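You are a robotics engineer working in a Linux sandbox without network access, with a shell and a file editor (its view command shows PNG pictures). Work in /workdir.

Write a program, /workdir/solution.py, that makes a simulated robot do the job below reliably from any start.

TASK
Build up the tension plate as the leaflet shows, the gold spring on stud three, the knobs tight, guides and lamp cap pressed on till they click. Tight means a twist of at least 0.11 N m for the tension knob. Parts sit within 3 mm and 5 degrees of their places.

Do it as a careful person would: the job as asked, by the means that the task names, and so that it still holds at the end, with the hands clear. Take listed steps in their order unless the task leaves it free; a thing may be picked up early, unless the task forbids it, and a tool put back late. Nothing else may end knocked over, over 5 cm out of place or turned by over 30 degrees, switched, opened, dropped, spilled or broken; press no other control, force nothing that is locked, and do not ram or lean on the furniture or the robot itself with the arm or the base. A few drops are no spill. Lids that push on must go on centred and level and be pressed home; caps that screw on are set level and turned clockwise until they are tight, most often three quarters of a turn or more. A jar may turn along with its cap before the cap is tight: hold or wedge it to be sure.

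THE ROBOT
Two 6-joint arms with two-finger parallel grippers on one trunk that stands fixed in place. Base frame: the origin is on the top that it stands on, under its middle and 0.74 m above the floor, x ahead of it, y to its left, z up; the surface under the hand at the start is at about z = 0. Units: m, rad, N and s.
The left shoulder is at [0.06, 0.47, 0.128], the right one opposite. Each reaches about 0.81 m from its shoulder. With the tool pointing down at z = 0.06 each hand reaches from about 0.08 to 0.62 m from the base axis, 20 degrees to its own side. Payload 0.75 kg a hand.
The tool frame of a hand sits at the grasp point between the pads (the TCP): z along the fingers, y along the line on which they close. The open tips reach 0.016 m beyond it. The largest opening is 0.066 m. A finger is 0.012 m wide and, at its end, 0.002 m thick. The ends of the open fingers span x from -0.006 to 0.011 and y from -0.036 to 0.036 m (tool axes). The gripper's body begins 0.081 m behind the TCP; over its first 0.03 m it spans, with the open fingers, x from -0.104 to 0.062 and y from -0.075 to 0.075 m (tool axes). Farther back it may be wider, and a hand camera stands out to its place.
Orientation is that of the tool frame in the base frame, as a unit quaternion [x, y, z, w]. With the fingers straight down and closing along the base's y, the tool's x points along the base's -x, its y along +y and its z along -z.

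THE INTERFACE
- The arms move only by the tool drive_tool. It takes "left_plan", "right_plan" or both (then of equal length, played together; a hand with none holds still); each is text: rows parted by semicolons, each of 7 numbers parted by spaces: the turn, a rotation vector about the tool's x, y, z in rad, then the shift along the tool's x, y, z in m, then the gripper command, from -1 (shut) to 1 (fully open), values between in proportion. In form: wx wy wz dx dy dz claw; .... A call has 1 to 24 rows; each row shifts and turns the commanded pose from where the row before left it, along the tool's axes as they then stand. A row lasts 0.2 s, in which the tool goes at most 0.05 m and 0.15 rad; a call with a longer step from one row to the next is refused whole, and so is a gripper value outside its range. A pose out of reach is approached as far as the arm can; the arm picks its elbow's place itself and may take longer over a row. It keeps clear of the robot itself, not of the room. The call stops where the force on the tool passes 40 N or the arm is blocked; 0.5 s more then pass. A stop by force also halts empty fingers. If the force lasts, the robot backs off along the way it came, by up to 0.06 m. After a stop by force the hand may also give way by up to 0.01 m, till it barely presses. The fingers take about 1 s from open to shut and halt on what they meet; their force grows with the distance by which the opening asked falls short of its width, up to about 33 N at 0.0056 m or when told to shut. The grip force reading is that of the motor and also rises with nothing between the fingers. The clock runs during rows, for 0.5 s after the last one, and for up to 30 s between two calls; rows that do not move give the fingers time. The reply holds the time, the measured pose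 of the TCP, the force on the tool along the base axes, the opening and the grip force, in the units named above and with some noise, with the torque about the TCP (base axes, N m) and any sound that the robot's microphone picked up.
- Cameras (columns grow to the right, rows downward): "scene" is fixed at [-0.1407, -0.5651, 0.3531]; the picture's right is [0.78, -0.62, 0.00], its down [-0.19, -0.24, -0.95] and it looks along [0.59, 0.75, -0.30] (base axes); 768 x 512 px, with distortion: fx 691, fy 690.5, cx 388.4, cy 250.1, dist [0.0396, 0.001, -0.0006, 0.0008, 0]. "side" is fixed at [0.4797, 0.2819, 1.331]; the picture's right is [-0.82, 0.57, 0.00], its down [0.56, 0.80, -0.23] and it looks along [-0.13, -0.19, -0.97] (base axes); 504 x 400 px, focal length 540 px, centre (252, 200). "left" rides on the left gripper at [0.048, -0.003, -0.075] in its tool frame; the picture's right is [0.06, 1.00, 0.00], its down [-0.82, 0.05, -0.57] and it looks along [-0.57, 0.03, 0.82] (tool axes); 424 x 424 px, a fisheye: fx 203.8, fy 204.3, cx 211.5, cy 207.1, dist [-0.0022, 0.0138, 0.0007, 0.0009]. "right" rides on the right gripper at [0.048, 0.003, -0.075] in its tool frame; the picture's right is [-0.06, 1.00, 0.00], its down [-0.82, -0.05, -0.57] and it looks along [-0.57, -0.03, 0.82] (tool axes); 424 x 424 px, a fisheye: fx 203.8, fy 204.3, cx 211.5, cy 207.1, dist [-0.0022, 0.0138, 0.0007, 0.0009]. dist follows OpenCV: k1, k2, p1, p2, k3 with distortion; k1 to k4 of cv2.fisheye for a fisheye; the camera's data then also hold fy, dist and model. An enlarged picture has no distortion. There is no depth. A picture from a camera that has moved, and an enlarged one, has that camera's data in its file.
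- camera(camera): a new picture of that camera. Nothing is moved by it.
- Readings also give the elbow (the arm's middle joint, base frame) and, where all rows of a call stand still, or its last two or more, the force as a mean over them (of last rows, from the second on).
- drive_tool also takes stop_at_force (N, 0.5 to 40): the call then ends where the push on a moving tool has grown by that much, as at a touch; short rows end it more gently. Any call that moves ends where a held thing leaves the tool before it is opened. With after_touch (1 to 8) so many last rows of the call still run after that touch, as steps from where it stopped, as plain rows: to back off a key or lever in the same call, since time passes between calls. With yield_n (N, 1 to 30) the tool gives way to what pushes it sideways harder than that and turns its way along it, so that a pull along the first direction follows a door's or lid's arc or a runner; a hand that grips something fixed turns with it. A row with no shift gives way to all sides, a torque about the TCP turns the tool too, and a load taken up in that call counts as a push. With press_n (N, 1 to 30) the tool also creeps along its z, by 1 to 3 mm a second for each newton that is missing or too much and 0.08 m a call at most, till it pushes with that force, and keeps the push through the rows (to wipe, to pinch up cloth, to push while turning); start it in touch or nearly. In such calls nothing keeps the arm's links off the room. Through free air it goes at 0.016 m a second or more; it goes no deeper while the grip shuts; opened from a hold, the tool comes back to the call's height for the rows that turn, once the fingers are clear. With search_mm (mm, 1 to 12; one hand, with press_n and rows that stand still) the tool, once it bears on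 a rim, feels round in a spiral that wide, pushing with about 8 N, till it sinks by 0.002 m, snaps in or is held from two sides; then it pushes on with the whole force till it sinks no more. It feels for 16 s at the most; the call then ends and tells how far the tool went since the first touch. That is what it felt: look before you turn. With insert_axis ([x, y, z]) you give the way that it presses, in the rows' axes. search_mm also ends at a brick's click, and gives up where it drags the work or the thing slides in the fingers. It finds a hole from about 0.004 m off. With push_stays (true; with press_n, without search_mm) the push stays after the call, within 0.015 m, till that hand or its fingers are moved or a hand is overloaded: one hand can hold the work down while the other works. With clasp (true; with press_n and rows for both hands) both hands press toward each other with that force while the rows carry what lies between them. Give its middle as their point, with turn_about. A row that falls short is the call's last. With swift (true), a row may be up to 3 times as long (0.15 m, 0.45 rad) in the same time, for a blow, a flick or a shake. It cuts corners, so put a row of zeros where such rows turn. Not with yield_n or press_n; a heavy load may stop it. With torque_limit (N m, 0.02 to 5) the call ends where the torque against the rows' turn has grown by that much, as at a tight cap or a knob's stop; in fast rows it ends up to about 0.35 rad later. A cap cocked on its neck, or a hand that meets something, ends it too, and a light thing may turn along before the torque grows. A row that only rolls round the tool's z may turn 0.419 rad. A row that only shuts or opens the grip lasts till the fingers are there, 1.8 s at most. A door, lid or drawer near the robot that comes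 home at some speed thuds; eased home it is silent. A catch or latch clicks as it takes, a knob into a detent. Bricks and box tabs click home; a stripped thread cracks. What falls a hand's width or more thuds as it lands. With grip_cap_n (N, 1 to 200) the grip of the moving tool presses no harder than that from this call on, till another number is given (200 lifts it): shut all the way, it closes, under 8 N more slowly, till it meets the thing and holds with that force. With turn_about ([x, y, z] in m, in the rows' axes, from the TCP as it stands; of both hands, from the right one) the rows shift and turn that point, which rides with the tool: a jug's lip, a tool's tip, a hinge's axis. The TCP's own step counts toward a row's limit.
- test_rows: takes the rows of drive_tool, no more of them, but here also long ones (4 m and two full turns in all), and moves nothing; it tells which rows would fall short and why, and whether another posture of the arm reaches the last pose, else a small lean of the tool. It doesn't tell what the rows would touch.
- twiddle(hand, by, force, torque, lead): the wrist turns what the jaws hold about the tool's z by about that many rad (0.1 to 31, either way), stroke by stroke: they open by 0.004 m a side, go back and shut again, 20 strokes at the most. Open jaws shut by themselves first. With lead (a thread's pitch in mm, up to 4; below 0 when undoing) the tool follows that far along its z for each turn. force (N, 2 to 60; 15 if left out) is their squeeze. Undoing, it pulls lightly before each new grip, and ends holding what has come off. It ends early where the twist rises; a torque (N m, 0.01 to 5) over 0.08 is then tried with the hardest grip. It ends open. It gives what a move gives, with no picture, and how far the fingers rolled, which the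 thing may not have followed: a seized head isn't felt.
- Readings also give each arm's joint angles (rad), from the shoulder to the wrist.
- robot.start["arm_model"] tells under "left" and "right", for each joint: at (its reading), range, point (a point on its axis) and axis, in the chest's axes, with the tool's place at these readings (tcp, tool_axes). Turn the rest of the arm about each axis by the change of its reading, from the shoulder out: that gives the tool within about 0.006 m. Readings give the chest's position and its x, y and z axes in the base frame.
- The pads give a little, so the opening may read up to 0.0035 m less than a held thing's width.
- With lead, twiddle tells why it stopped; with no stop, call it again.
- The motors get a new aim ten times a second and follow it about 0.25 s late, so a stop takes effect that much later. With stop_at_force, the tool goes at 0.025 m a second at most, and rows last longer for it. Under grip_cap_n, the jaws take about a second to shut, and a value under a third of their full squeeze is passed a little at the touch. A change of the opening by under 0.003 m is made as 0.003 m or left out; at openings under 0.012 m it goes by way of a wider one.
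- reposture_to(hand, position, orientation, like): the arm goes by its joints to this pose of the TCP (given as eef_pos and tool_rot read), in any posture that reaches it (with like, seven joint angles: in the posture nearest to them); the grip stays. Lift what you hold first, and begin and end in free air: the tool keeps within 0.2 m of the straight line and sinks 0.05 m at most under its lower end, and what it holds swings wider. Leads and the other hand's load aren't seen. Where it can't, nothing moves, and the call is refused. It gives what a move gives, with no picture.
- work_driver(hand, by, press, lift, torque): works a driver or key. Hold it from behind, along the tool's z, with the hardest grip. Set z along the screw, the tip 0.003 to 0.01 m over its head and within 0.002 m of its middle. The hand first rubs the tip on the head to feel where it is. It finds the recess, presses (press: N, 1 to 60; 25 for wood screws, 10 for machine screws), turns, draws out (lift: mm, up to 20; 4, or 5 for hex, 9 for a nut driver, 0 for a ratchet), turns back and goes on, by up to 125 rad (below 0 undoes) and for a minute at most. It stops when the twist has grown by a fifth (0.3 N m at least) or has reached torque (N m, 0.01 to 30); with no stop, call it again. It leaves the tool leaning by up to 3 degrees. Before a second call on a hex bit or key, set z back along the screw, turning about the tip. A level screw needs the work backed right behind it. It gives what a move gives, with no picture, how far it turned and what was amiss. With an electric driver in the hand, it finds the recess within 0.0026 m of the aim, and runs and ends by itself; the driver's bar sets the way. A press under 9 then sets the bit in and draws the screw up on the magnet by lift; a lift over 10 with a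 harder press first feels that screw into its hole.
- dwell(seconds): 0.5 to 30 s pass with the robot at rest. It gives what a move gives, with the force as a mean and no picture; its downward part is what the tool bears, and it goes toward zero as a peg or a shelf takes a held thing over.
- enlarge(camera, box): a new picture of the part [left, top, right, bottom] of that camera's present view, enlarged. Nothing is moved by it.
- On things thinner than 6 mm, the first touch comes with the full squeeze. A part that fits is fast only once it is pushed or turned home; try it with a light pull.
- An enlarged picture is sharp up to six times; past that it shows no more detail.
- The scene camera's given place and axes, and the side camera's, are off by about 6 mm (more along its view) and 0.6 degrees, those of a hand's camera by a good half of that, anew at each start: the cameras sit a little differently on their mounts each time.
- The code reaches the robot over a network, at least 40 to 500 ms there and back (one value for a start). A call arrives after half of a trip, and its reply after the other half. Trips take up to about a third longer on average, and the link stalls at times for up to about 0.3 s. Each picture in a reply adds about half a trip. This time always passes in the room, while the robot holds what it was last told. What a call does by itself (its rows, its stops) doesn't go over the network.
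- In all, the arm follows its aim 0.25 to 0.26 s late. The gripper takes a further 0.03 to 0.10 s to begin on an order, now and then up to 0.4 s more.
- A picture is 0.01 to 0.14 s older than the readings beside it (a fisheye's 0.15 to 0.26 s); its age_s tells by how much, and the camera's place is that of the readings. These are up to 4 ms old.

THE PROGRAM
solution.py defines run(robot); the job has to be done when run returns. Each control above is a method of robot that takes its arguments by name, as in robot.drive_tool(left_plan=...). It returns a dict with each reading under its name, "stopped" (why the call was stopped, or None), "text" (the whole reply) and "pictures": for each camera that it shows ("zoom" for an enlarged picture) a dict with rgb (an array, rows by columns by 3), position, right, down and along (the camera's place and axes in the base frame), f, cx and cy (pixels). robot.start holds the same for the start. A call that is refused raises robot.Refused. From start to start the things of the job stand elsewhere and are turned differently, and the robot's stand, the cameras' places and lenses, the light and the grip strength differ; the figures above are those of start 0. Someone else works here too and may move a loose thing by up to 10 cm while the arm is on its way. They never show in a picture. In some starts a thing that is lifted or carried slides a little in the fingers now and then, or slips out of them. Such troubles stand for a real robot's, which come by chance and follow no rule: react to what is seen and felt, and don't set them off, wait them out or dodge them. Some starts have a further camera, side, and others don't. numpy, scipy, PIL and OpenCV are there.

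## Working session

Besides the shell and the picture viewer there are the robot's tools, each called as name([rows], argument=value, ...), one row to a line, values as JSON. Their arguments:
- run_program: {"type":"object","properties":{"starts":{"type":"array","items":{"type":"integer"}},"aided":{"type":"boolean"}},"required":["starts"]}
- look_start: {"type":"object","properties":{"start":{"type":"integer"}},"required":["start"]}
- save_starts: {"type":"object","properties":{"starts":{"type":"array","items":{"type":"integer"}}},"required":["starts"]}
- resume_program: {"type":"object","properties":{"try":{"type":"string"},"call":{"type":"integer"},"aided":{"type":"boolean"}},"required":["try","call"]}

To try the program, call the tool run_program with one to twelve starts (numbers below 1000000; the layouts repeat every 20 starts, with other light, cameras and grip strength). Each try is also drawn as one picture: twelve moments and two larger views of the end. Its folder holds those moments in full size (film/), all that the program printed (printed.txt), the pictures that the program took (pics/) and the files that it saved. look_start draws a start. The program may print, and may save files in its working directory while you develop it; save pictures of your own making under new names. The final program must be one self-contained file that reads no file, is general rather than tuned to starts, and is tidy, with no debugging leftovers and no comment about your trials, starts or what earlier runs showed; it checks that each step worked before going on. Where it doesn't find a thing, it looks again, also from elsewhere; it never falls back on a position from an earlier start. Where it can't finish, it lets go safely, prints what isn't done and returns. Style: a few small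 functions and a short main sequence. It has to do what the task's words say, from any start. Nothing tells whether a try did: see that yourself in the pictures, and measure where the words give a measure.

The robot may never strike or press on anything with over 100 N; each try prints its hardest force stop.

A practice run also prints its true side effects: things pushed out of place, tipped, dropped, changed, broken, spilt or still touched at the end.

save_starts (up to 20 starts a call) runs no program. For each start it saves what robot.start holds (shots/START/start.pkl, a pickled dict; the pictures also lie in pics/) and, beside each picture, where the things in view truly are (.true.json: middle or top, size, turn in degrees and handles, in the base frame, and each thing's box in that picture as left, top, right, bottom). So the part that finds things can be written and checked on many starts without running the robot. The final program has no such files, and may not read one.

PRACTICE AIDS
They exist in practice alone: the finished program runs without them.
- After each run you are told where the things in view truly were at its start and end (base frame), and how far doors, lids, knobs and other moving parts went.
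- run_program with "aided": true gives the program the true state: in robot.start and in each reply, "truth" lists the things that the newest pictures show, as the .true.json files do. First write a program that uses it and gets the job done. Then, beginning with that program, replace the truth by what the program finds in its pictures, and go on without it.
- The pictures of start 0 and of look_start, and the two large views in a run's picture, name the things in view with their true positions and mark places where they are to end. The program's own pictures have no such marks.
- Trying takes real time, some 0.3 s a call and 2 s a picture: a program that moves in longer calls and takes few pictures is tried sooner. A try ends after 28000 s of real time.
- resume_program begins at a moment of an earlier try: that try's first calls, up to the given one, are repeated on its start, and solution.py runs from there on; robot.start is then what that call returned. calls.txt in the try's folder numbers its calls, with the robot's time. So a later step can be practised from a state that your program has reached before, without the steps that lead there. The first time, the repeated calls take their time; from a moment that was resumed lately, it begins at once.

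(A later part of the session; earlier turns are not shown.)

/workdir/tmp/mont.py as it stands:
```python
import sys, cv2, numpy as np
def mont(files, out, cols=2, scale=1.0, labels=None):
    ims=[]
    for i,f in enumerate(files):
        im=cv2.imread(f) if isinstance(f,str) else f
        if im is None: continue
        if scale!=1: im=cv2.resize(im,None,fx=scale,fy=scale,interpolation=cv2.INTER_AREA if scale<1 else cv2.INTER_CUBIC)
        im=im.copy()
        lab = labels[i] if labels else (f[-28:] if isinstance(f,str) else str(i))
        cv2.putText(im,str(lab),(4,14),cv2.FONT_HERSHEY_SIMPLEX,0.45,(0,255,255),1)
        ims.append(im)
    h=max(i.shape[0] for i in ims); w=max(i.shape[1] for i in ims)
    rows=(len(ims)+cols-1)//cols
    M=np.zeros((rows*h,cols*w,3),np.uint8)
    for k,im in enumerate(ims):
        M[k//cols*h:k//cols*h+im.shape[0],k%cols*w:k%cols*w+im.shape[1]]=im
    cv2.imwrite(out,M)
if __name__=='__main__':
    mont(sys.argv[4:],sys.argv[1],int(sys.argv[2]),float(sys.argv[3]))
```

```bash
cd /workdir && ls && ls dev tmp runs && wc -l dev/*.py && cat build.sh && cat dev/a_geom.py
```

```text
__pycache__
build.sh
dev
pics
runs
shots
solution.py
start0
tmp
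dev:
a_geom.py
b_arm.py
c_fit.py
d_calib.py
e_parts.py
exp1.py
exp2.py
exp3.py
exp4.py
exp5.py
kin0.py
kin1.py
vis0.py
vis1.py
x_dbg.py

runs:
002_start2
003_start2
004_start0
005_start0
006_start0
007_start0
008_start1
008_start13
008_start2
008_start6
009_start6
010_start6
011_start14
011_start15
011_start6
012_start6
013_start0
013_start19
013_start8
014_start19

tmp:
Ts.pkl
a.png
an1.py
an2.py
an3.py
an4.py
an5.py
an6.py
an7.py
an8.py
an9.py
b.png
c1.png
c1.py
c1.txt
c13.png
c2.png
c2.py
c6.png
calib.pkl
f1.py
f2.py
lib.py
mont.py
plot.py
r1.py
t1.py
t2.py
t3.py
t4.py
t5.py
t6.py
t7.py
t8.py
t9.py
top.png
   87 dev/a_geom.py
  230 dev/b_arm.py
  127 dev/c_fit.py
  110 dev/d_calib.py
  160 dev/e_parts.py
   11 dev/exp1.py
   37 dev/exp2.py
   13 dev/exp3.py
   27 dev/exp4.py
   65 dev/exp5.py
   61 dev/kin0.py
  107 dev/kin1.py
   16 dev/vis0.py
   59 dev/vis1.py
   42 dev/x_dbg.py
 1152 total
#!/bin/bash
cat dev/[a-h]_*.py dev/x_dbg.py "$@" > solution.py && python3 -m py_compile solution.py
import cv2
import numpy as np
from scipy.spatial.transform import Rotation

UP = np.array([0., 0., 1.])
DOWN = np.diag([-1., 1., -1.])      # tool axes with the fingers straight down
GRIP = np.array([.0034, 0., .016])  # middle of the fingertips in the tool frame


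# ---------------------------------------------------------------- geometry

def frame(R=None, p=(0, 0, 0)):
    T = np.eye(4)
    if R is not None:
        T[:3, :3] = R
    T[:3, 3] = p
    return T


def rot(v):
    return cv2.Rodrigues(np.asarray(v, float))[0]


def rotvec(R):
    return Rotation.from_matrix(R).as_rotvec()


def inv(T):
    return frame(T[:3, :3].T, -T[:3, :3].T @ T[:3, 3])


def carry(T, points):
    return np.asarray(points) @ T[:3, :3].T + T[:3, 3]


def nudge(T, x):
    """T shifted by x[:3] and turned by x[3:] in its own axes."""
    return T @ frame(rot(x[3:6]), x[:3])


def gap(A, B):
    """The nudge that takes A to B."""
    D = inv(A) @ B
    return np.r_[D[:3, 3], rotvec(D[:3, :3])]


def raised(T, height):
    return frame(p=UP * height) @ T


def turned(T, v, about):
    """T turned by the base-frame rotation vector v about a base-frame point."""
    R = rot(v)
    return frame(R, about - R @ about) @ T


def unit(v):
    return v / (np.linalg.norm(v, axis=-1, keepdims=True) + 1e-12)


def angle(a, b):
    return np.arctan2(np.linalg.norm(np.cross(a, b)), np.dot(a, b))


def flat_distance(a, b):
    return np.linalg.norm((np.asarray(a) - b)[..., :2], axis=-1)


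def hanging(p, yaw=0., pitch=0.):
    """Tool pose with the fingers down at p."""
    return frame(rot(UP * yaw) @ DOWN @ rot([0, pitch, 0]), p)


def spread(shift, turn):
    """Covariance of a pose that is uncertain by these shifts and turns."""
    return np.diag(np.r_[np.ones(3) * shift, np.ones(3) * turn] ** 2)


def solve(residual, x, steps=4):
    """Gauss-Newton on a vector of residuals; returns x and its information matrix."""
    for _ in range(steps):
        r = residual(x)
        J = np.array([(residual(x + 1e-6 * e) - r) / 1e-6 for e in np.eye(len(x))]).T
        x = x - np.linalg.solve(J.T @ J, J.T @ r)
    return x, J.T @ J
```

```bash
cd /workdir && cat dev/b_arm.py
```

```text
# ---------------------------------------------------------------- pictures

class View:
    """One picture of a hand camera, with the joint readings it was taken at."""

    def __init__(self, arm, picture):
        self.arm, self.lens = arm, picture
        self.rgb = cv2.GaussianBlur(picture['rgb'].astype(np.float32), (0, 0), .6)
        self.read = arm.ik(camera_pose(picture) @ inv(arm.given_mount), arm.read)

    @property
    def tool(self):
        return self.arm.fk(self.read + self.arm.offset)

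    @property
    def eye(self):
        return self.tool @ self.arm.mount

    def sample(self, uv, image=None):
        image = self.rgb if image is None else image
        at = np.asarray(uv, np.float32).reshape(-1, uv.shape[-2], 2)
        out = cv2.remap(image, at[..., 0], at[..., 1], cv2.INTER_CUBIC, borderMode=cv2.BORDER_REPLICATE)
        return out.reshape(uv.shape[:-1] + image.shape[2:])

    def shows(self, P):
        uv = project(self.lens, P)
        size = np.array(self.rgb.shape[1::-1])
        return np.all((uv > 4) & (uv < size - 5), axis=-1) & (unit(P)[..., 2] > .5)

    def plan(self, T, xs, ys):
        """The picture spread on the xy plane of the base-frame pose T, and where it is valid."""
        X, Y = np.meshgrid(xs, ys)
        P = carry(inv(self.eye) @ T, np.dstack([X, Y, 0 * X]))
        return self.sample(project(self.lens, P)), self.shows(P)


def camera_pose(picture):
    axes = np.array([picture['right'], picture['down'], picture['along']]).T
    return frame(Rotation.from_matrix(axes).as_matrix(), picture['position'])


def project(lens, P):
    """Pixels of camera-frame points."""
    centre = [lens['cx'], lens['cy']]
    if lens.get('model') != 'fisheye':
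        return P[..., :2] / np.maximum(P[..., 2:], 1e-6) * lens['f'] + centre
    r = np.linalg.norm(P[..., :2], axis=-1, keepdims=True) + 1e-12
    t = np.arctan2(r, P[..., 2:])
    t = t * (1 + sum(k * t ** (2 * i + 2) for i, k in enumerate(lens['dist'])))
    return P[..., :2] / r * t * [lens['f'], lens['fy']] + centre


# ---------------------------------------------------------------- arms

JOINTS = [0, 1, 3, 4, 5, 6]
SLACK = np.array([4, 10, 5, 4, 3, 5]) * 1e-3  # how far friction lets each joint trail its command
STRETCH = .599                                 # longest distance from shoulder to wrist
HAND = .2                                      # from wrist to TCP
SAFE = .125                                    # TCP height at which a held part clears the work


class Arm:
    """An arm, moved in true poses: its readings corrected by the calibrated joint offsets."""

    def __init__(self, robot, side):
        self.robot, self.side, self.sign = robot, side, 1 if side == 'left' else -1
        model, chest = robot.start['arm_model'][side], np.array(robot.start['chest position'])
        self.home = np.array(model['at'])[JOINTS]
        self.points = np.array(model['point'])[JOINTS] + chest
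        self.axes = unit(np.array(model['axis'])[JOINTS])
        self.limits = np.array(model['range'])[JOINTS]
        axes = Rotation.from_matrix(np.array(model['tool_axes']).T).as_matrix()
        self.home_tool = frame(axes, model['tcp'] + chest)
        self.shoulder = self.points[1]
        self.lens = robot.start['pictures'][side]
        self.given_mount = self.mount = inv(self.home_tool) @ camera_pose(self.lens)
        self.offset, self.lead, self.claw = np.zeros(6), np.zeros(6), 1.
        self.note(robot.start)

    def fk(self, q, jacobian=False):
        T, axes, points = np.eye(4), [], []
        for axis, point, turn in zip(self.axes, self.points, q - self.home):
            axes.append(T[:3, :3] @ axis)
            points.append(carry(T, point))
            R = rot(axis * turn)
            T = T @ frame(R, point - R @ point)
        T = T @ self.home_tool
        if not jacobian:
            return T
        return T, np.vstack([np.cross(axes, T[:3, 3] - points).T, np.transpose(axes)])

    def ik(self, T, q):
        for _ in range(60):
            F, J = self.fk(q, True)
            miss = np.r_[T[:3, 3] - F[:3, 3], rotvec(T[:3, :3] @ F[:3, :3].T)]
            if np.abs(miss).max() < 1e-6:
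                break
            step = np.linalg.solve(J.T @ J + 1e-7 * np.eye(6), J.T @ miss)
            q = q + step * min(1, .3 / np.abs(step).max())
        return q

    def wrist(self, T):
        return T[:3, 3] - HAND * T[:3, 2] - self.shoulder

    def leaned(self, T):
        """T, leaned about the fingertips just so far that the arm reaches it."""
        tips = carry(T, GRIP)
        for _ in range(200):
            if np.linalg.norm(self.wrist(T)) <= STRETCH:
                break
            T = turned(T, .004 * unit(np.cross(T[:3, 2], tips - self.shoulder)), tips)
        return T

    def posture(self, T):
        """The elbow-up joint angles for T, or None if it is out of reach."""
        w = self.wrist(T)
        if np.linalg.norm(w) > STRETCH + 1e-4:
            return None
        q = np.array([np.arctan2(w[1], w[0]) * self.axes[0][2], .3, 1.3, 0, 1.4, 0])
        F, J = self.fk(q, True)
        x = F[:3, :3].T @ T[:3, 0]
        q[5] = np.arctan2(x[1], x[0]) * np.sign(J[3:, 5] @ F[:3, 2])
        q = self.ik(T, q)
        q[5] = (q[5] + np.pi) % (2 * np.pi) - np.pi
        read = q - self.offset
        inside = np.all((read > self.limits[:, 0] + .08) & (read < self.limits[:, 1] - .08))
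        return q if inside and q[4] > .25 and np.abs(gap(self.fk(q), T)).max() < 1e-4 else None

    def note(self, reply):
        self.reply = reply
        T = frame(Rotation.from_quat(self.reading('tool_rot')).as_matrix(), self.reading('eef_pos'))
        self.read = self.ik(T, np.array(self.reading('joint angles'))[JOINTS])

    def reading(self, name):
        return self.reply[f'{self.side}_{name}']

    @property
    def q(self):
        return self.read + self.offset

    @property
    def pose(self):
        return self.fk(self.q)

    def drive(self, rows, hold=0, **options):
        """Play rows of (turn, shift) and then stand still for `hold` rows."""
        rows = list(rows) + [np.zeros(6)] * hold
        plan = ';'.join(' '.join(f'{x:.4f}' for x in (*row, self.claw)) for row in rows)
        self.note(self.robot.drive_tool(**{f'{self.side}_plan': plan}, **options))
        return self.reply['stopped']

    def follow(self, path, **options):
        """Go through a list of postures, leading each joint by its friction."""
        for first in range(0, len(path), 22):
            command, last, lead, rows = self.fk(self.read + self.lead), self.read, self.lead.copy(), []
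            for q in path[first:first + 22]:
                q = q - self.offset
                lead += np.clip(4 * np.abs(q - last) / SLACK, 0, 1) * (.9 * SLACK * np.sign(q - last) - lead)
                step, last = gap(command, self.fk(q + lead)), q
                step = np.round(step / max(1, np.linalg.norm(step[:3]) / .049, np.linalg.norm(step[3:]) / .148), 4)
                command = nudge(command, step)
                rows.append(np.roll(step, 3))
            stopped = self.drive(rows, hold=2 * (first + 22 >= len(path)), **options)
            self.lead = np.clip(last + lead - self.read, -SLACK, SLACK) * (not stopped)
            if stopped:
                return stopped

    def line(self, start, goal, step):
        """Postures that take the TCP straight from one posture to another."""
        a, b = self.fk(start)[:3, 3], self.fk(goal)[:3, 3]
        turn = np.abs(goal - start)
        n = int(max(np.linalg.norm(b - a) / step, turn.sum() / .17, turn.max() / .09)) + 1
        path = []
        for t in np.arange(1, n) / n:
            q = start + (goal - start) * t
            path.append(self.ik(self.leaned(frame(self.fk(q)[:3, :3], a + (b - a) * t)), q))
        return path + [goal]

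    def move(self, *poses, step=.03, **options):
        """Go through the poses on straight lines."""
        path = [self.q]
        for T in poses:
            q = self.posture(self.leaned(T))
            if q is None:
                raise Trouble('a pose is out of reach')
            path += self.line(path[-1], q, step)
        return self.follow(path[1:], **options)

    def travel(self, T, height=SAFE):
        """Go to T by way of a height that clears everything on the bench."""
        here = self.pose
        corners = [raised(P, height - P[2, 3]) for P in (here, T) if P[2, 3] < height - .005]
        stopped = self.move(*corners, T)
        if stopped:
            raise Trouble(f'the {self.side} arm was stopped: {stopped}')

    def shift(self, by, rows=1, hold=1, **options):
        """Move the TCP by a small base-frame vector without any commanded turn."""
        _, true = self.fk(self.q, True)
        T, read = self.fk(self.read, True)
        turn = np.linalg.solve(np.vstack([true[:3], read[3:]]), np.r_[by, 0, 0, 0])
        step = T[:3, :3].T @ read[:3] @ turn
        aim = self.read + self.lead + turn
        steps = np.diff(np.round(np.outer(np.arange(rows + 1) / rows, step), 4), axis=0)
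        stopped = self.drive([np.r_[0, 0, 0, s] for s in steps], hold, **options)
        self.lead = np.clip(aim - self.read, -SLACK, SLACK) * (not stopped)
        return stopped

    def set_jaws(self, opening, force=200):
        self.claw = float(np.clip(opening / .033 - 1, -1, 1))
        self.drive([], hold=7, grip_cap_n=force)
        return self.reading('opening')

    def park(self):
        self.travel(hanging([.3, .45 * self.sign, .26]))

    def look(self, points=None, margin=6):
        """A picture: the whole view, or enlarged on these base-frame points."""
        if points is None:
            return View(self, self.robot.camera(camera=self.side)['pictures'][self.side])
        uv = project(self.lens, carry(inv(self.pose @ self.mount), points))
        middle, half = (uv.min(0) + uv.max(0)) / 2, max(np.ptp(uv, axis=0).max() / 2 + margin, 30)
        box = np.clip([*(middle - half), *(middle + half)], 0, 424)
        return View(self, self.robot.enlarge(camera=self.side, box=box.tolist())['pictures']['zoom'])


class Trouble(Exception):
    """A step did not go as planned."""
```

```bash
cd /workdir && cat dev/c_fit.py dev/d_calib.py
```

```text
# ---------------------------------------------------------------- fitting shapes to pictures

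def edge_normals(view, T, points, tangents):
    uv = project(view.lens, carry(T, points))
    along = unit(project(view.lens, carry(T, points + 1e-5 * tangents)) - uv)
    return uv, np.c_[-along[:, 1], along[:, 0]]


def fit_edges(view, T, edges, strength, doubt, windows, swell=.1):
    """Refine the camera-frame pose T of a shape on the edges seen near its outline.

    edges(T) gives outline points and tangents, strength(inner, outer) rates a colour step, doubt is the
    covariance of T and swell how many pixels too large or small the shape may look. Returns the pose,
    its covariance and, for each outline point, whether an edge lies on it."""
    start, x, prior = T, np.zeros(7), np.linalg.cholesky(np.linalg.inv(doubt)).T
    for window in windows:
        points, tangents = edges(T)
        uv, normals = edge_normals(view, T, points, tangents)
        s = np.arange(-window - 2, window + 2.01, .5)
        colours = view.sample(uv[:, None] + (s[None, :, None] + x[6]) * normals[:, None])
        rating = strength(colours[:, :-4], colours[:, 4:])
        best = np.clip((rating * (1 - .3 * (s[2:-2] / window) ** 2)).argmax(1), 1, len(s) - 6)
        a, m, c = (rating[np.arange(len(best)), best + k] for k in (-1, 0, 1))
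        reach = x[6] + s[best + 2] + .25 * np.clip((a - c) / np.minimum(a - 2 * m + c, -1e-6), -2, 2)
        found = (m > 1) & (m >= np.maximum(a, c)) & view.shows(carry(T, points))
        seen = uv + normals * reach[:, None]

        def miss(x):
            return ((project(view.lens, carry(nudge(start, x), points)) - seen) * normals).sum(1) + x[6]

        for scale in (window / 2, window / 4, window / 6, window / 6):
            weight = found / np.sqrt(1 + (miss(x) / scale) ** 2) / (window / 3)
            x, information = solve(lambda x: np.r_[miss(x) * weight, prior @ x[:6], x[6] / swell], x, 1)
        T = nudge(start, x)
    return T, np.linalg.inv(information)[:6, :6], found & (np.abs(miss(x)) < windows[-1] / 3)


def finger_edges(opening):
    """The end and the far edge of both pads, in the tool frame."""
    points, tangents, t = [], [], np.linspace(.15, .85, 14)[:, None]
    for side in (-1, 1):
        y = side * (opening / 2 - .0001)
        corners = np.array([[.0083, y, .016], [-.0015, y, .016], [-.0049, y + side * .0009, .006]])
        for a, b in zip(corners, corners[1:]):
            points.append(a + (b - a) * t)
            tangents.append(np.tile(side * (b - a), (len(t), 1)))
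    return np.vstack(points), unit(np.vstack(tangents))


def finger_step(inner, outer):
    return np.log((outer.max(-1) + 10) / (inner.max(-1) + 10)) / .15


def measure_mount(arm):
    """Find where the hand's camera truly sits from the fingertips it sees."""
    points, tangents = finger_edges(arm.reading('opening'))
    view, T = arm.look(carry(arm.pose, points), 20), inv(arm.given_mount)
    normals = 4 * edge_normals(view, T, points, tangents)[1]
    shifts = np.mgrid[-10:11, -10:11, -14:15:2].reshape(3, -1).T * .001
    uv = project(view.lens, carry(T, points) + shifts[:, None])
    score = np.clip(finger_step(view.sample(uv - normals), view.sample(uv + normals)), 0, 5).mean(1)
    T = frame(p=shifts[score.argmax()]) @ T
    T, _, on = fit_edges(view, T, lambda _: (points, tangents), finger_step, spread(.005, 1e-5), (6, 4, 2, 2))
    if on.reshape(4, -1).mean(1).min() > .6:
        arm.mount = inv(T)
        return True
    return False


# ---------------------------------------------------------------- the plate

PLATE_TOP, PLATE_HALF, PLATE_WALL = .030, np.array([.115, .06]), .022
STUDS = np.array([[-.078, .018, 0], [-.012, .018, 0], [.054, .018, 0]])
HOLES = np.array([[-.078, -.036, 0], [-.012, -.036, 0], [.054, -.036, 0]])
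LAMP = np.array([.096, -.032, 0])
STUD_HEIGHT = .042


def plate_outline():
    corners = np.array([[-1, -1, 0], [1, -1, 0], [1, 1, 0], [-1, 1, 0], [-1, -1, 0]]) * [*PLATE_HALF, 0]
    points, tangents = [], []
    for a, b in zip(corners, corners[1:]):
        steps = np.arange(.005, np.linalg.norm(b - a) - .004, .003)[:, None]
        points.append(a + unit(b - a) * steps)
        tangents.append(np.tile(unit(b - a), (len(steps), 1)))
    return np.vstack(points), np.vstack(tangents)


RIM, RIM_ALONG = plate_outline()


def plate_step(inner, outer):
    pale = (inner[..., 2] > .66 * inner[..., 0]) & (inner[..., 2] > 60)
    return (inner[..., 2] - outer[..., 2]) / 8 * (pale & (outer.max(-1) > .3 * inner.max(-1)))


def search_plate(view, centre, span, yaws):
    """The best score and place for a pale rectangle of the plate's size on darker wood."""
    grid = np.arange(-span - .15, span + .15, .003)
    rgb, valid = view.plan(frame(p=[*centre[:2], PLATE_TOP]), grid, grid)
    pale = np.clip((rgb[..., 2] / (rgb[..., 0] + 1) - .7) / .08, -1, 1) * (valid & (rgb.max(2) > 55))
    X, Y = np.meshgrid(*[np.arange(-47, 48) * .003] * 2)
    best = (-1, 0, 0, 0)
    for yaw in yaws:
        out = np.maximum(np.abs(X * np.cos(yaw) + Y * np.sin(yaw)) - PLATE_HALF[0],
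                         np.abs(Y * np.cos(yaw) - X * np.sin(yaw)) - PLATE_HALF[1])
        inner, outer = (out < 0) * (1 + 2. * (out > -.012)), (out > 0) & (out < .014)
        pattern = (.6 * inner / inner.sum() - .4 * outer / outer.sum()).astype(np.float32)
        _, score, _, (i, j) = cv2.minMaxLoc(cv2.matchTemplate(pale.astype(np.float32), pattern, cv2.TM_CCORR))
        best = max(best, (score, centre[0] + grid[i + 47], centre[1] + grid[j + 47], yaw))
    return best[0], frame(rot(UP * best[3]), [best[1], best[2], PLATE_TOP])


def fit_plate(view, plate, doubt=spread((.02, .02, .01), .07), windows=(12, 12, 8, 5, 3, 2, 1.5, 1.5)):
    """The plate's camera-frame pose, its covariance and the share of each side that was seen."""
    T, doubt, on = fit_edges(view, inv(view.eye) @ plate, lambda _: (RIM, RIM_ALONG), plate_step, doubt, windows)
    sides = [on[RIM_ALONG @ d > .5].mean() for d in ([1, 0, 0], [0, 1, 0], [-1, 0, 0], [0, -1, 0])]
    return T, doubt, np.array(sides)


def right_way_round(view, T):
    """T or its half turn, whichever has the dark holes and lamp stub where they belong."""
    marks = np.vstack([HOLES, LAMP, LAMP + UP * .005])
    options = [T, T @ frame(rot(UP * np.pi))]
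    return min(options, key=lambda T: view.sample(project(view.lens, carry(T, marks))).mean())


# ---------------------------------------------------------------- calibration

BODY = np.array([[x, y, z] for x, y in [(-.104, -.03), (-.104, .03), (.062, -.03), (.062, .03), (-.03, -.075),
                                        (-.03, .075), (.03, -.075), (.03, .075)] for z in (-.081, -.14)])
STATIONS = [(.27, .45), (.41, .45), (.41, .26), (.27, .26), (.27, .07), (.39, .08)]


def room_around(T):
    """How far the gripper's body stays from the leaflet, the trunk and the things on the bench."""
    P = carry(T, BODY)
    return min((.53 + .25 * P[:, 2] - P[:, 0]).min(), flat_distance(P, 0).min() - .06, P[:, 2].min() - .09)


def sweep(arm):
    """Pictures of this arm's half of the bench."""
    views = []
    for x, y in STATIONS:
        arm.travel(hanging([x, y * arm.sign, .21], pitch=-.2))
        views.append(arm.look())
    return views


def viewpoints(arm, plate):
    """Postures from which the arm's camera sees the whole plate past its fingers."""
    rng, found = np.random.default_rng(0), []
    while len(found) < 60:
        lean = np.r_[rng.normal(0, .35, 2), 0]
        p = plate[:3, 3] * [1, 1, 0] + rng.uniform([-.2, -.3, .14], [.1, .3, .26])
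        T = turned(hanging(p, rng.uniform(-np.pi, np.pi)), lean, p)
        P = carry(inv(T @ arm.mount) @ plate, RIM[::8])
        u, v = (project(arm.lens, P) - [arm.lens['cx'], arm.lens['cy']]).T
        clear = (np.hypot(u, v) < 185) & ((v < -42) | (np.abs(u) < 45))
        if clear.mean() > .9 and np.linalg.norm(lean) < .7 and P[:, 2].mean() < .33 and room_around(T) > .035:
            q = arm.posture(T)
            if q is not None and np.linalg.norm(arm.wrist(T)) < .59:
                found.append(q)
    return found


class Calibration:
    """Joint offsets and camera mounts of both arms and the plate's pose, fitted to views of the plate."""
    ARM = np.array([.05] * 6 + [.0004, .0004, .001] + [.007] * 3)
    SPREAD = np.r_[ARM, ARM, .05, .05, .002, .01, .01, .3]

    def __init__(self, arms, plate):
        self.arms, self.first_plate, self.plate = arms, plate, plate
        self.mounts = [arm.mount for arm in arms]
        self.x, self.information, self.sights = np.zeros(30), np.diag(self.SPREAD ** -2.), []

    def parts(self, x, arm):
        k = self.arms.index(arm)
        mount = nudge(frame(p=GRIP), x[12 * k + 6:12 * k + 12]) @ frame(p=-GRIP) @ self.mounts[k]
        return x[12 * k:12 * k + 6], mount, nudge(self.first_plate, x[24:])

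    def predict(self, x, arm, read):
        offset, mount, plate = self.parts(x, arm)
        return inv(arm.fk(read + offset) @ mount) @ plate

    def doubt(self, arm, read):
        """Covariance of the plate's pose as this arm would see it."""
        T = self.predict(self.x, arm, read)
        J = np.array([gap(T, self.predict(self.x + 1e-6 * e, arm, read)) / 1e-6 for e in np.eye(30)]).T
        return J @ np.linalg.solve(self.information, J.T)

    def misses(self, x):
        return [weight @ gap(T, self.predict(x, arm, read)) for arm, read, T, weight in self.sights]

    def add(self, view):
        """Take in a view if it shows all four sides of the plate."""
        yaw = np.arctan2(self.plate[1, 0], self.plate[0, 0])
        _, guess = search_plate(view, self.plate[:3, 3], .06, yaw + np.arange(-.2, .21, .04))
        for start in (self.plate, guess):
            T, doubt, sides = fit_plate(view, start)
            if sides.min() > .4 and sides.mean() > .7:
                break
        else:
            return False
        noise = .5 * doubt + spread(.0002, .001)
        self.sights.append((view.arm, view.read, T, np.linalg.cholesky(np.linalg.inv(noise)).T))
        view.arm.white = np.median(view.sample(project(view.lens, carry(T, .9 * RIM))), axis=0)
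        trust = np.ones(len(self.sights))
        for _ in range(3):
            self.x, self.information = solve(
                lambda x: np.r_[(np.array(self.misses(x)) * trust[:, None]).ravel(), x / self.SPREAD], self.x, 1)
            trust = 1 / np.sqrt(1 + np.square(self.misses(self.x)).sum(1) / 30)
        for arm in self.arms:
            arm.offset, arm.mount, self.plate = self.parts(self.x, arm)
        return True

    def extend(self, arm, count=8):
        """Look at the plate from the postures in which the arm is known least."""
        options, noise = viewpoints(arm, self.plate), spread(.0003, .002)
        while count and options:
            gain = [np.linalg.slogdet(self.doubt(arm, q - arm.offset) + noise)[1] for q in options]
            arm.travel(arm.fk(options.pop(int(np.argmax(gain)))))
            count -= self.add(arm.look(carry(self.plate, RIM), 25))
        if count:
            raise Trouble('the plate could not be seen well enough to calibrate')


def find_plate(views):
    """The plate's pose from the view that shows it best, or None."""
    found = [(*search_plate(v, [.33, .05], .36, np.arange(0, np.pi, .06)), v) for v in views]
    for score, plate, view in sorted(found, key=lambda f: -f[0]):
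        T, _, sides = fit_plate(view, plate)
        if score > .35 and sides.min() > .3:
            P = view.eye @ right_way_round(view, T)
            return frame(rot(UP * np.arctan2(P[1, 0], P[0, 0])), [P[0, 3], P[1, 3], PLATE_TOP])
```

```bash
cd /workdir && cat dev/e_parts.py dev/x_dbg.py dev/exp5.py tmp/lib.py
```

```text
# ---------------------------------------------------------------- the parts

class Kind:
    """A round part: its outline as (radius, height) in mm from the end that goes down, and its colour."""

    def __init__(self, name, colour, outline, hold, force):
        self.name, self.colour, self.hold, self.force = name, colour, hold / 1000, force
        self.outline = np.array([(0, outline[0][1]), *outline, (0, outline[-1][1])]) / 1000
        self.radius, self.height = self.outline.max(0)
        self.middle = UP * self.height / 2

    def silhouette(self, eye):
        """Points and tangents of the outline that is seen from `eye`, all in the part's own frame."""
        (r, h), rho, phi = self.outline.T, np.hypot(*eye[:2]), np.arctan2(eye[1], eye[0])
        nr, nh = unit(np.c_[np.diff(h), -np.diff(r)]).T
        rows = []
        for k in range(1, len(r) - 1):
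            a = np.linspace(0, 2 * np.pi, int(r[k] * 7000), endpoint=False)
            facing = [nr[j] * (rho * np.cos(a) - r[k]) + nh[j] * (eye[2] - h[k]) for j in (k - 1, k)]
            rows += [(r[k], h[k], b, nr[k - 1] + nr[k], nh[k - 1] + nh[k], -np.sin(phi + b), np.cos(phi + b), 0)
                     for b in a[facing[0] * facing[1] < 0]]
            graze = (r[k] - nh[k] * (eye[2] - h[k]) / nr[k]) / rho if abs(nr[k]) > .01 else 2
            if abs(graze) < 1:
                n = int(np.hypot(r[k + 1] - r[k], h[k + 1] - h[k]) * 1000 * min(1, 1.5 * rho / np.linalg.norm(eye)))
                rows += [(r[k] + (r[k + 1] - r[k]) * t, h[k] + (h[k + 1] - h[k]) * t, b, nr[k], nh[k],
                          -nh[k] * np.cos(phi + b), -nh[k] * np.sin(phi + b), nr[k])
                         for t in (np.arange(n) + .5) / max(n, 1) for b in (np.arccos(graze), -np.arccos(graze))]
        rows = np.array(rows)
        c, s = np.cos(phi + rows[:, 2]), np.sin(phi + rows[:, 2])
        points, tangents = np.c_[rows[:, 0] * c, rows[:, 0] * s, rows[:, 1]], rows[:, 5:]
        rays = unit(points - eye)
        out = unit(np.cross(rays, tangents))
        side = np.sign((out * np.c_[rows[:, 3] * c, rows[:, 3] * s, rows[:, 4]]).sum(1))[:, None]
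        beside = (points + .0002 * out * side)[:, None] + rays[:, None] * np.arange(-.03, .03, .0005)[:, None]
        free = ~(np.hypot(beside[..., 0], beside[..., 1]) < np.interp(beside[..., 2], h[1:-1], r[1:-1], 0, 0)).any(1)
        return points[free], (tangents * side)[free]


WASHER = Kind('felt washer', 'red', [(13, 0), (13, 4)], -1, 12)
DISC = Kind('tension disc', 'blue', [(16, 0), (16, 8)], -.5, 15)
SEAT = Kind('spring seat', 'grey', [(13, 0), (13, 8)], 1.5, 15)
SPRING = Kind('silver spring', 'grey', [(6.3, 0), (6.3, 18)], 9, 12)
GOLD = Kind('gold spring', 'gold', [(6.3, 0), (6.3, 18)], 9, 12)
KNOB = Kind('tension knob', 'black', [(12, 0), (12, 16), (10.5, 19)], 6, 20)
GUIDE = Kind('thread guide', 'white', [(2.2, 0), (3, 1), (3, 10), (7, 10.1), (7, 14), (5, 15), (5, 17), (7, 18),
                                       (7, 26), (6, 27)], 18, 30)
CAP = Kind('lamp cap', 'green', [(9.5, 0), (9.5, 15), (7, 19), (3, 20)], 5, 20)


def tones(view, rgb):
    """Log colour ratios red/green and green/blue and the log brightness, all relative to the plate's."""
    L = np.log(np.maximum(rgb, 0) / view.arm.white + .02)
    return L[..., 0] - L[..., 1], L[..., 1] - L[..., 2], L.mean(-1)


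def colour_masks(a, b):
    masks = {'red': (a > .65) & (b < .25), 'blue': b < -.35, 'green': (a < -.35) & (b > .15),
             'gold': (b > .7) & (a < .55) & (a > 0)}
    wood = cv2.medianBlur(np.clip((a + b) * 400, 70, 200).astype(np.uint8), 61) / 400
    tinted = cv2.dilate((masks['blue'] | masks['green']).astype(np.uint8), np.ones((9, 9)))
    masks['neutral'] = (a + b < .42 * wood) & (tinted == 0)
    return masks


def name_blob(colour, width, length, shade):
    """The kind of part that a blob of this colour, size (mm) and brightness against its ground is."""
    if colour == 'neutral':
        if shade < -.2 and width > 16:
            return KNOB
        if width > 21:
            return SEAT
        return GUIDE if shade > .1 and width > 12.5 and length > 22 else SPRING
    kind = {'red': WASHER, 'blue': DISC, 'green': CAP, 'gold': GOLD}[colour]
    return kind if length > 1400 * kind.radius else None


def spot_parts(view, reach=.26):
    """Small things that stand out from the wood, as (kind, place, slant of the view on it)."""
    eye, grid = view.eye[:3, 3], np.arange(-reach, reach, .001)
    plane = frame(p=[eye[0], eye[1], .02])
    rgb, valid = view.plan(plane, grid, grid)
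    a, b, light = tones(view, rgb)
    found = []
    for colour, mask in colour_masks(a, b).items():
        mask = cv2.morphologyEx((mask & valid).astype(np.uint8), cv2.MORPH_CLOSE, np.ones((3, 3)))
        for contour in cv2.findContours(mask, cv2.RETR_EXTERNAL, cv2.CHAIN_APPROX_NONE)[0]:
            (u, v), size, _ = cv2.minAreaRect(contour)
            if min(size) < 7 or max(size) > 44:
                continue
            blob = cv2.drawContours(np.zeros_like(mask), [cv2.convexHull(contour)], -1, 1, -1)
            ring = cv2.dilate(blob, np.ones((17, 17))) > cv2.dilate(blob, np.ones((7, 7)))
            warmth, ground = np.median((a + b)[blob > 0]), np.median((a + b)[ring])
            if valid[ring].mean() < .8 or not .12 < ground < .7 or abs(warmth - ground) < .17:
                continue
            kind = name_blob(colour, *sorted(size), np.median(light[blob > 0]) - np.median(light[ring]))
            place = carry(plane, [grid[0] + u / 1000, grid[0] + v / 1000, 0])
            if kind:
                found.append((kind, place, angle(place - eye, -UP)))
    return found


def colour_step(inner, outer):
    """How clearly two colours differ; a mere shadow counts little."""
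    d = np.log((np.maximum(outer, 0) + 12) / (np.maximum(inner, 0) + 12))
    light = d.mean(-1, keepdims=True)
    return np.sqrt(np.square(d - light).sum(-1) / .02 ** 2 + (light[..., 0] / .1) ** 2)


def pixels_per_mm(view, T):
    return view.lens['f'] / T[2, 3] / 1000


def outline_scores(view, kind, poses, shifts, blur):
    """For each camera-frame pose and shift, how well edges within `blur` mm support the outline."""
    scores = []
    for T in poses:
        points, tangents = (e[::2] for e in kind.silhouette(inv(T)[:3, 3]))
        step = edge_normals(view, T, points, tangents)[1] * blur * pixels_per_mm(view, T)
        uv = project(view.lens, carry(T, points) + shifts[:, None])
        rating = colour_step(view.sample(uv - step), view.sample(uv + step))
        scores.append((rating / (rating + 6)).mean(1))
    return np.array(scores)


def fit_part(view, kind, pose, doubt, windows=(1.5, 1, .6, .4, .3)):
    """Refine a part's base-frame pose; windows are in mm. Also gives the share of its outline found."""
    T = inv(view.eye) @ pose
    scale = pixels_per_mm(view, T)
    T, doubt, on = fit_edges(view, T, lambda T: kind.silhouette(inv(T)[:3, 3]), colour_step, doubt,
                             [max(1.5, w * scale) for w in windows], .08 * scale)
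    return view.eye @ T, doubt, on.mean()


def resting(kind, place, axis):
    """The pose of a part with its middle at `place` and its upper end along `axis`."""
    side = unit(np.cross(UP, axis)) if abs(axis[2]) < .9 else np.array([0., 1., 0.])
    R = np.c_[np.cross(side, axis), side, axis]
    return frame(R, place - R @ kind.middle)


def place_part(view, kind, place, axes, span=.008):
    """Fit a part near `place` in the best of the given attitudes; returns pose, covariance, share found."""
    to_camera = inv(view.eye)
    poses = [to_camera @ resting(kind, place, axis) for axis in axes]
    ray = unit(carry(to_camera, place))
    across = unit(np.cross(ray, [0, 1, 0]))
    grid = np.arange(-span, span + .0001, .001)
    shifts = np.array(np.meshgrid(grid, grid, [-.012, 0, .012])).reshape(3, -1).T @ [across, np.cross(ray, across), ray]
    scores = outline_scores(view, kind, poses, shifts, 1)
    fits = []
    for k in np.argsort(-scores.max(1))[:3]:
        pose = view.eye @ frame(p=shifts[scores[k].argmax()]) @ poses[k]
        turn = (.01, .01, 1e-4) if abs(axes[k][2]) > .9 else (.2, .08, 1e-4)
        fits.append(fit_part(view, kind, pose, spread(.01, turn)))
    return max(fits, key=lambda fit: fit[2])


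LYING = [np.array([np.cos(a), np.sin(a), 0]) for a in np.arange(0, 2 * np.pi, np.pi / 12)]




# ---- development only
import pickle, time, os
np.set_printoptions(precision=2, suppress=True, linewidth=200)
class Counting:
    def __init__(s, robot): s._r = robot; s.start = robot.start; s.Refused = robot.Refused; s.n = 0; s.log = []
    def __getattr__(s, name):
        if name.startswith('_'): raise AttributeError(name)
        f = getattr(s._r, name)
        def call(**kw):
            r = f(**kw); s.n += 1
            s.log.append((s.n, name, kw, {k: v for k, v in r.items() if k != 'pictures'}))
            return r
        return call
    def __getstate__(s): return {'n': s.n, 'start': s.start, 'log': []}
    def __setstate__(s, d): s.__dict__.update(d)
def _vget(s):
    d = dict(s.__dict__); d.pop('rgb'); return d
def _vset(s, d):
    s.__dict__.update(d); s.rgb = cv2.GaussianBlur(s.lens['rgb'].astype(np.float32), (0, 0), .6)
View.__getstate__ = _vget; View.__setstate__ = _vset
class _P(pickle.Pickler):
    def persistent_id(s, o):
        if isinstance(o, type) and o.__name__ in ('View', 'Arm', 'Calibration', 'Counting', 'Job', 'Kind', 'Thing'): return o.__name__
class _U(pickle.Unpickler):
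    def persistent_load(s, n): return globals()[n]
def save(o, f):
    with open(f, 'wb') as h: _P(h).dump(o)
def load(f):
    with open(f, 'rb') as h: return _U(h).load()
def fix_white(D):
    for a in D['arms']:
        if hasattr(a,'white'): continue
        cs=[]
        for v in D['views']:
            if v.arm is not a: continue
            r,ok=v.plan(D['cal'].plate,np.arange(-.1,.1,.005),np.arange(-.05,.05,.005)); ok&=r.max(2)>90
            if ok.sum()>100: cs.append(np.median(r[ok],0))
        a.white=np.median(cs,0)
def box(p,w): return p+np.array([[x,y,z] for x in(-w,w) for y in(-w,w) for z in(-w/2,w/2)])*[1,1,1]
def say(a,tag): print(tag,a.reply['t'],'tips',carry(a.pose,GRIP)*1e3,'F',a.reading('ft_force'),'open',a.reading('opening'),'grip',a.reading('grasp_force'),a.reply['stopped'],[l for l in a.reply['text'].split('\n') if not l.startswith(('left','right','chest','t:'))])
def lower(arm,point,goal,heights,gain=.7,**kw):
    out=[]
    for h in heights:
        miss=goal+UP*h/1000-carry(arm.pose,point); miss[2]=min(miss[2],0)
        if h==0 and miss[2]>-.0004: break
        st=arm.shift(miss*[gain,gain,1],rows=2,**kw); out.append((carry(arm.pose,point)-goal)*1e3)
        if st: print('stopped',st); break
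    print('   lower',' '.join(f'({x:.1f} {y:.1f} {z:.1f})' for x,y,z in out))
def run(robot):
    robot=Counting(robot); D=load('/workdir/runs/013_start19/state82.pkl'); fix_white(D)
    for a in D['arms']: a.robot=robot
    a=D['arms'][0]; plate=D['cal'].plate; D['multi']=[]; D['hand']=[]; D['plate']=[]
    F=sorted([f for v in D['views'] for f in spot_parts(v)],key=lambda f:f[2])
    rng=np.random.default_rng(0); level=0
    try:
        for kind,z0,seat in [(WASHER,.025,0),(DISC,.025,.004),(SEAT,.025,.012),(SPRING,.021,.0135),(KNOB,.021,.04),(CAP,.006,0),(GUIDE,0,0)]:
            C=[f for f in F if f[0] is kind and f[2]<.62 and .15<f[1][0]<.53]
            p=min(C,key=lambda f:flat_distance(f[1],a.shoulder)+f[2]*.05)[1]; p[2]=z0+kind.height/2
            a.set_jaws(.066)
            for k in range(6):
                # look from several sides
                for _ in range(3000):
                    T=turned(hanging(p,rng.uniform(-3,3)),np.r_[rng.normal(0,.4,2),0],p); T=nudge(T,[-.015,0,-.085,0,0,0])
                    slant=angle(p-(T@a.mount)[:3,3],-UP)
                    if a.posture(T) is not None and room_around(T)>.01 and T[2,3]>.095 and slant>min(.16*k,.8-_*.0003): break
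                else: continue
                a.travel(T); D['multi'].append((kind.name,p.copy(),a.look(box(p,.017))))
            if kind is GUIDE: break
            a.travel(hanging([p[0],p[1],z0+.06])); v=a.look(box(p,.02))
            T,_,sh=place_part(v,kind,p,[UP]); e=v.eye[:3,3]; m=carry(T,kind.middle); m=e+(m-e)*(p[2]-e[2])/(m[2]-e[2])
            print(kind.name,p*1e3,m*1e3,sh)
            tips=np.r_[m[:2],z0+kind.hold]
            a.set_jaws(2*kind.radius+.014)
            a.move(raised(hanging(tips)@frame(p=-GRIP),.016)); lower(a,GRIP,tips,[10,6,3,1,0,0,0]); say(a,'at')
            D['hand'].append((kind.name,'before',a.look(box(carry(a.pose,GRIP),.02))))
            a.set_jaws(0,kind.force); say(a,'shut')
            held=inv(a.pose)@np.r_[m[:2],z0,1]; print('held',held[:3]*1e3); held=held[:3]; held[1]=0
            D['hand'].append((kind.name,'shut',a.look(box(carry(a.pose,GRIP),.02))))
            a.shift(UP*.03,rows=4); say(a,'up'); a.travel(raised(a.pose,SAFE-a.pose[2,3]))
            D['hand'].append((kind.name,'up',a.look(box(carry(a.pose,GRIP),.018))))
            site=STUDS[2] if kind is not CAP else LAMP; top=STUD_HEIGHT if kind is not CAP else .010
            yaw=np.arctan2(plate[1,0],plate[0,0])+np.pi/2
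            G=lambda h:frame(plate[:3,:3]@rot(UP*np.pi/2)@DOWN,carry(plate,site+UP*h))@frame(p=-held)
            a.travel(G(top+.016)); v=a.look(); T,Cv,sides=fit_plate(v,plate,spread((.005,.005,.001),(.003,.003,.03)),(6,4,3,2,1.5,1.5))
            print('plate',gap(plate,v.eye@T)*1e3,sides,np.sqrt(np.diag(Cv))*1e3); D['plate'].append(v); plate=v.eye@T
            D['hand'].append((kind.name,'over',a.look(box(carry(a.pose,GRIP),.018))))
            lower(a,held,carry(plate,site+UP*top),[11,8,6,4,2,1]); say(a,'gate')
            D['hand'].append((kind.name,'gate',a.look(box(carry(a.pose,GRIP),.025))))
            if kind is KNOB:
                lower(a,held,carry(plate,site+UP*top),[-1,-3,-5],stop_at_force=6); say(a,'knob on')
                D['hand'].append((kind.name,'on',a.look(box(carry(a.pose,GRIP),.025))))
                save(D,f'state{robot.n}.pkl')
                for k in range(3):
                    r=robot.twiddle(hand='left',by=12,force=20,torque=.14,lead=1); a.note(r); say(a,'twiddle'); a.claw=a.reading('opening')/.033-1
                    D['hand'].append((kind.name,'tw',a.look(box(carry(a.pose,GRIP),.025))))
            elif kind is CAP:
                lower(a,held,carry(plate,site),[8,6,4,2,0,0,0],stop_at_force=15); say(a,'cap on')
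                a.drive([],hold=12,press_n=28); say(a,'press')
            else:
                rest=max(seat+.0008,.001-kind.hold)
                lower(a,held,carry(plate,site+UP*rest),[(top-rest)*1000-2,(top-rest)*1000-5,18,12,6,3,1,0,0],stop_at_force=10); say(a,'down')
            a.set_jaws(2*kind.radius+.01); say(a,'open'); a.shift(UP*.045,rows=5)
            D['hand'].append((kind.name,'after',a.look(box(carry(plate,site+UP*.02),.025))))
    finally:
        save(D,'data.pkl'); pickle.dump(robot.log,open('log.pkl','wb'))
import sys,glob; sys.path+=['/workdir/tmp']
for _f in sorted(glob.glob('/workdir/dev/[a-h]_*.py'))+['/workdir/dev/x_dbg.py']: exec(compile(open(_f).read(),_f,'exec'))
from mont import mont
def bgr(v): return v.lens['rgb'][...,::-1].copy()
def dots(im,uv,c,r=1):
    for u in np.clip(uv,-999,1999): cv2.circle(im,(int(round(u[0]*8)),int(round(u[1]*8))),int(r*8),c,-1,cv2.LINE_AA,3)
def fix_white(D):
    for a in D['arms']:
        if hasattr(a,'white'): continue
        cs=[]
        for v in D['views']:
            if v.arm is not a: continue
            r,ok=v.plan(D['cal'].plate,np.arange(-.1,.1,.005),np.arange(-.05,.05,.005)); ok&=r.max(2)>90
            if ok.sum()>100: cs.append(np.median(r[ok],0))
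        a.white=np.median(cs,0)
```

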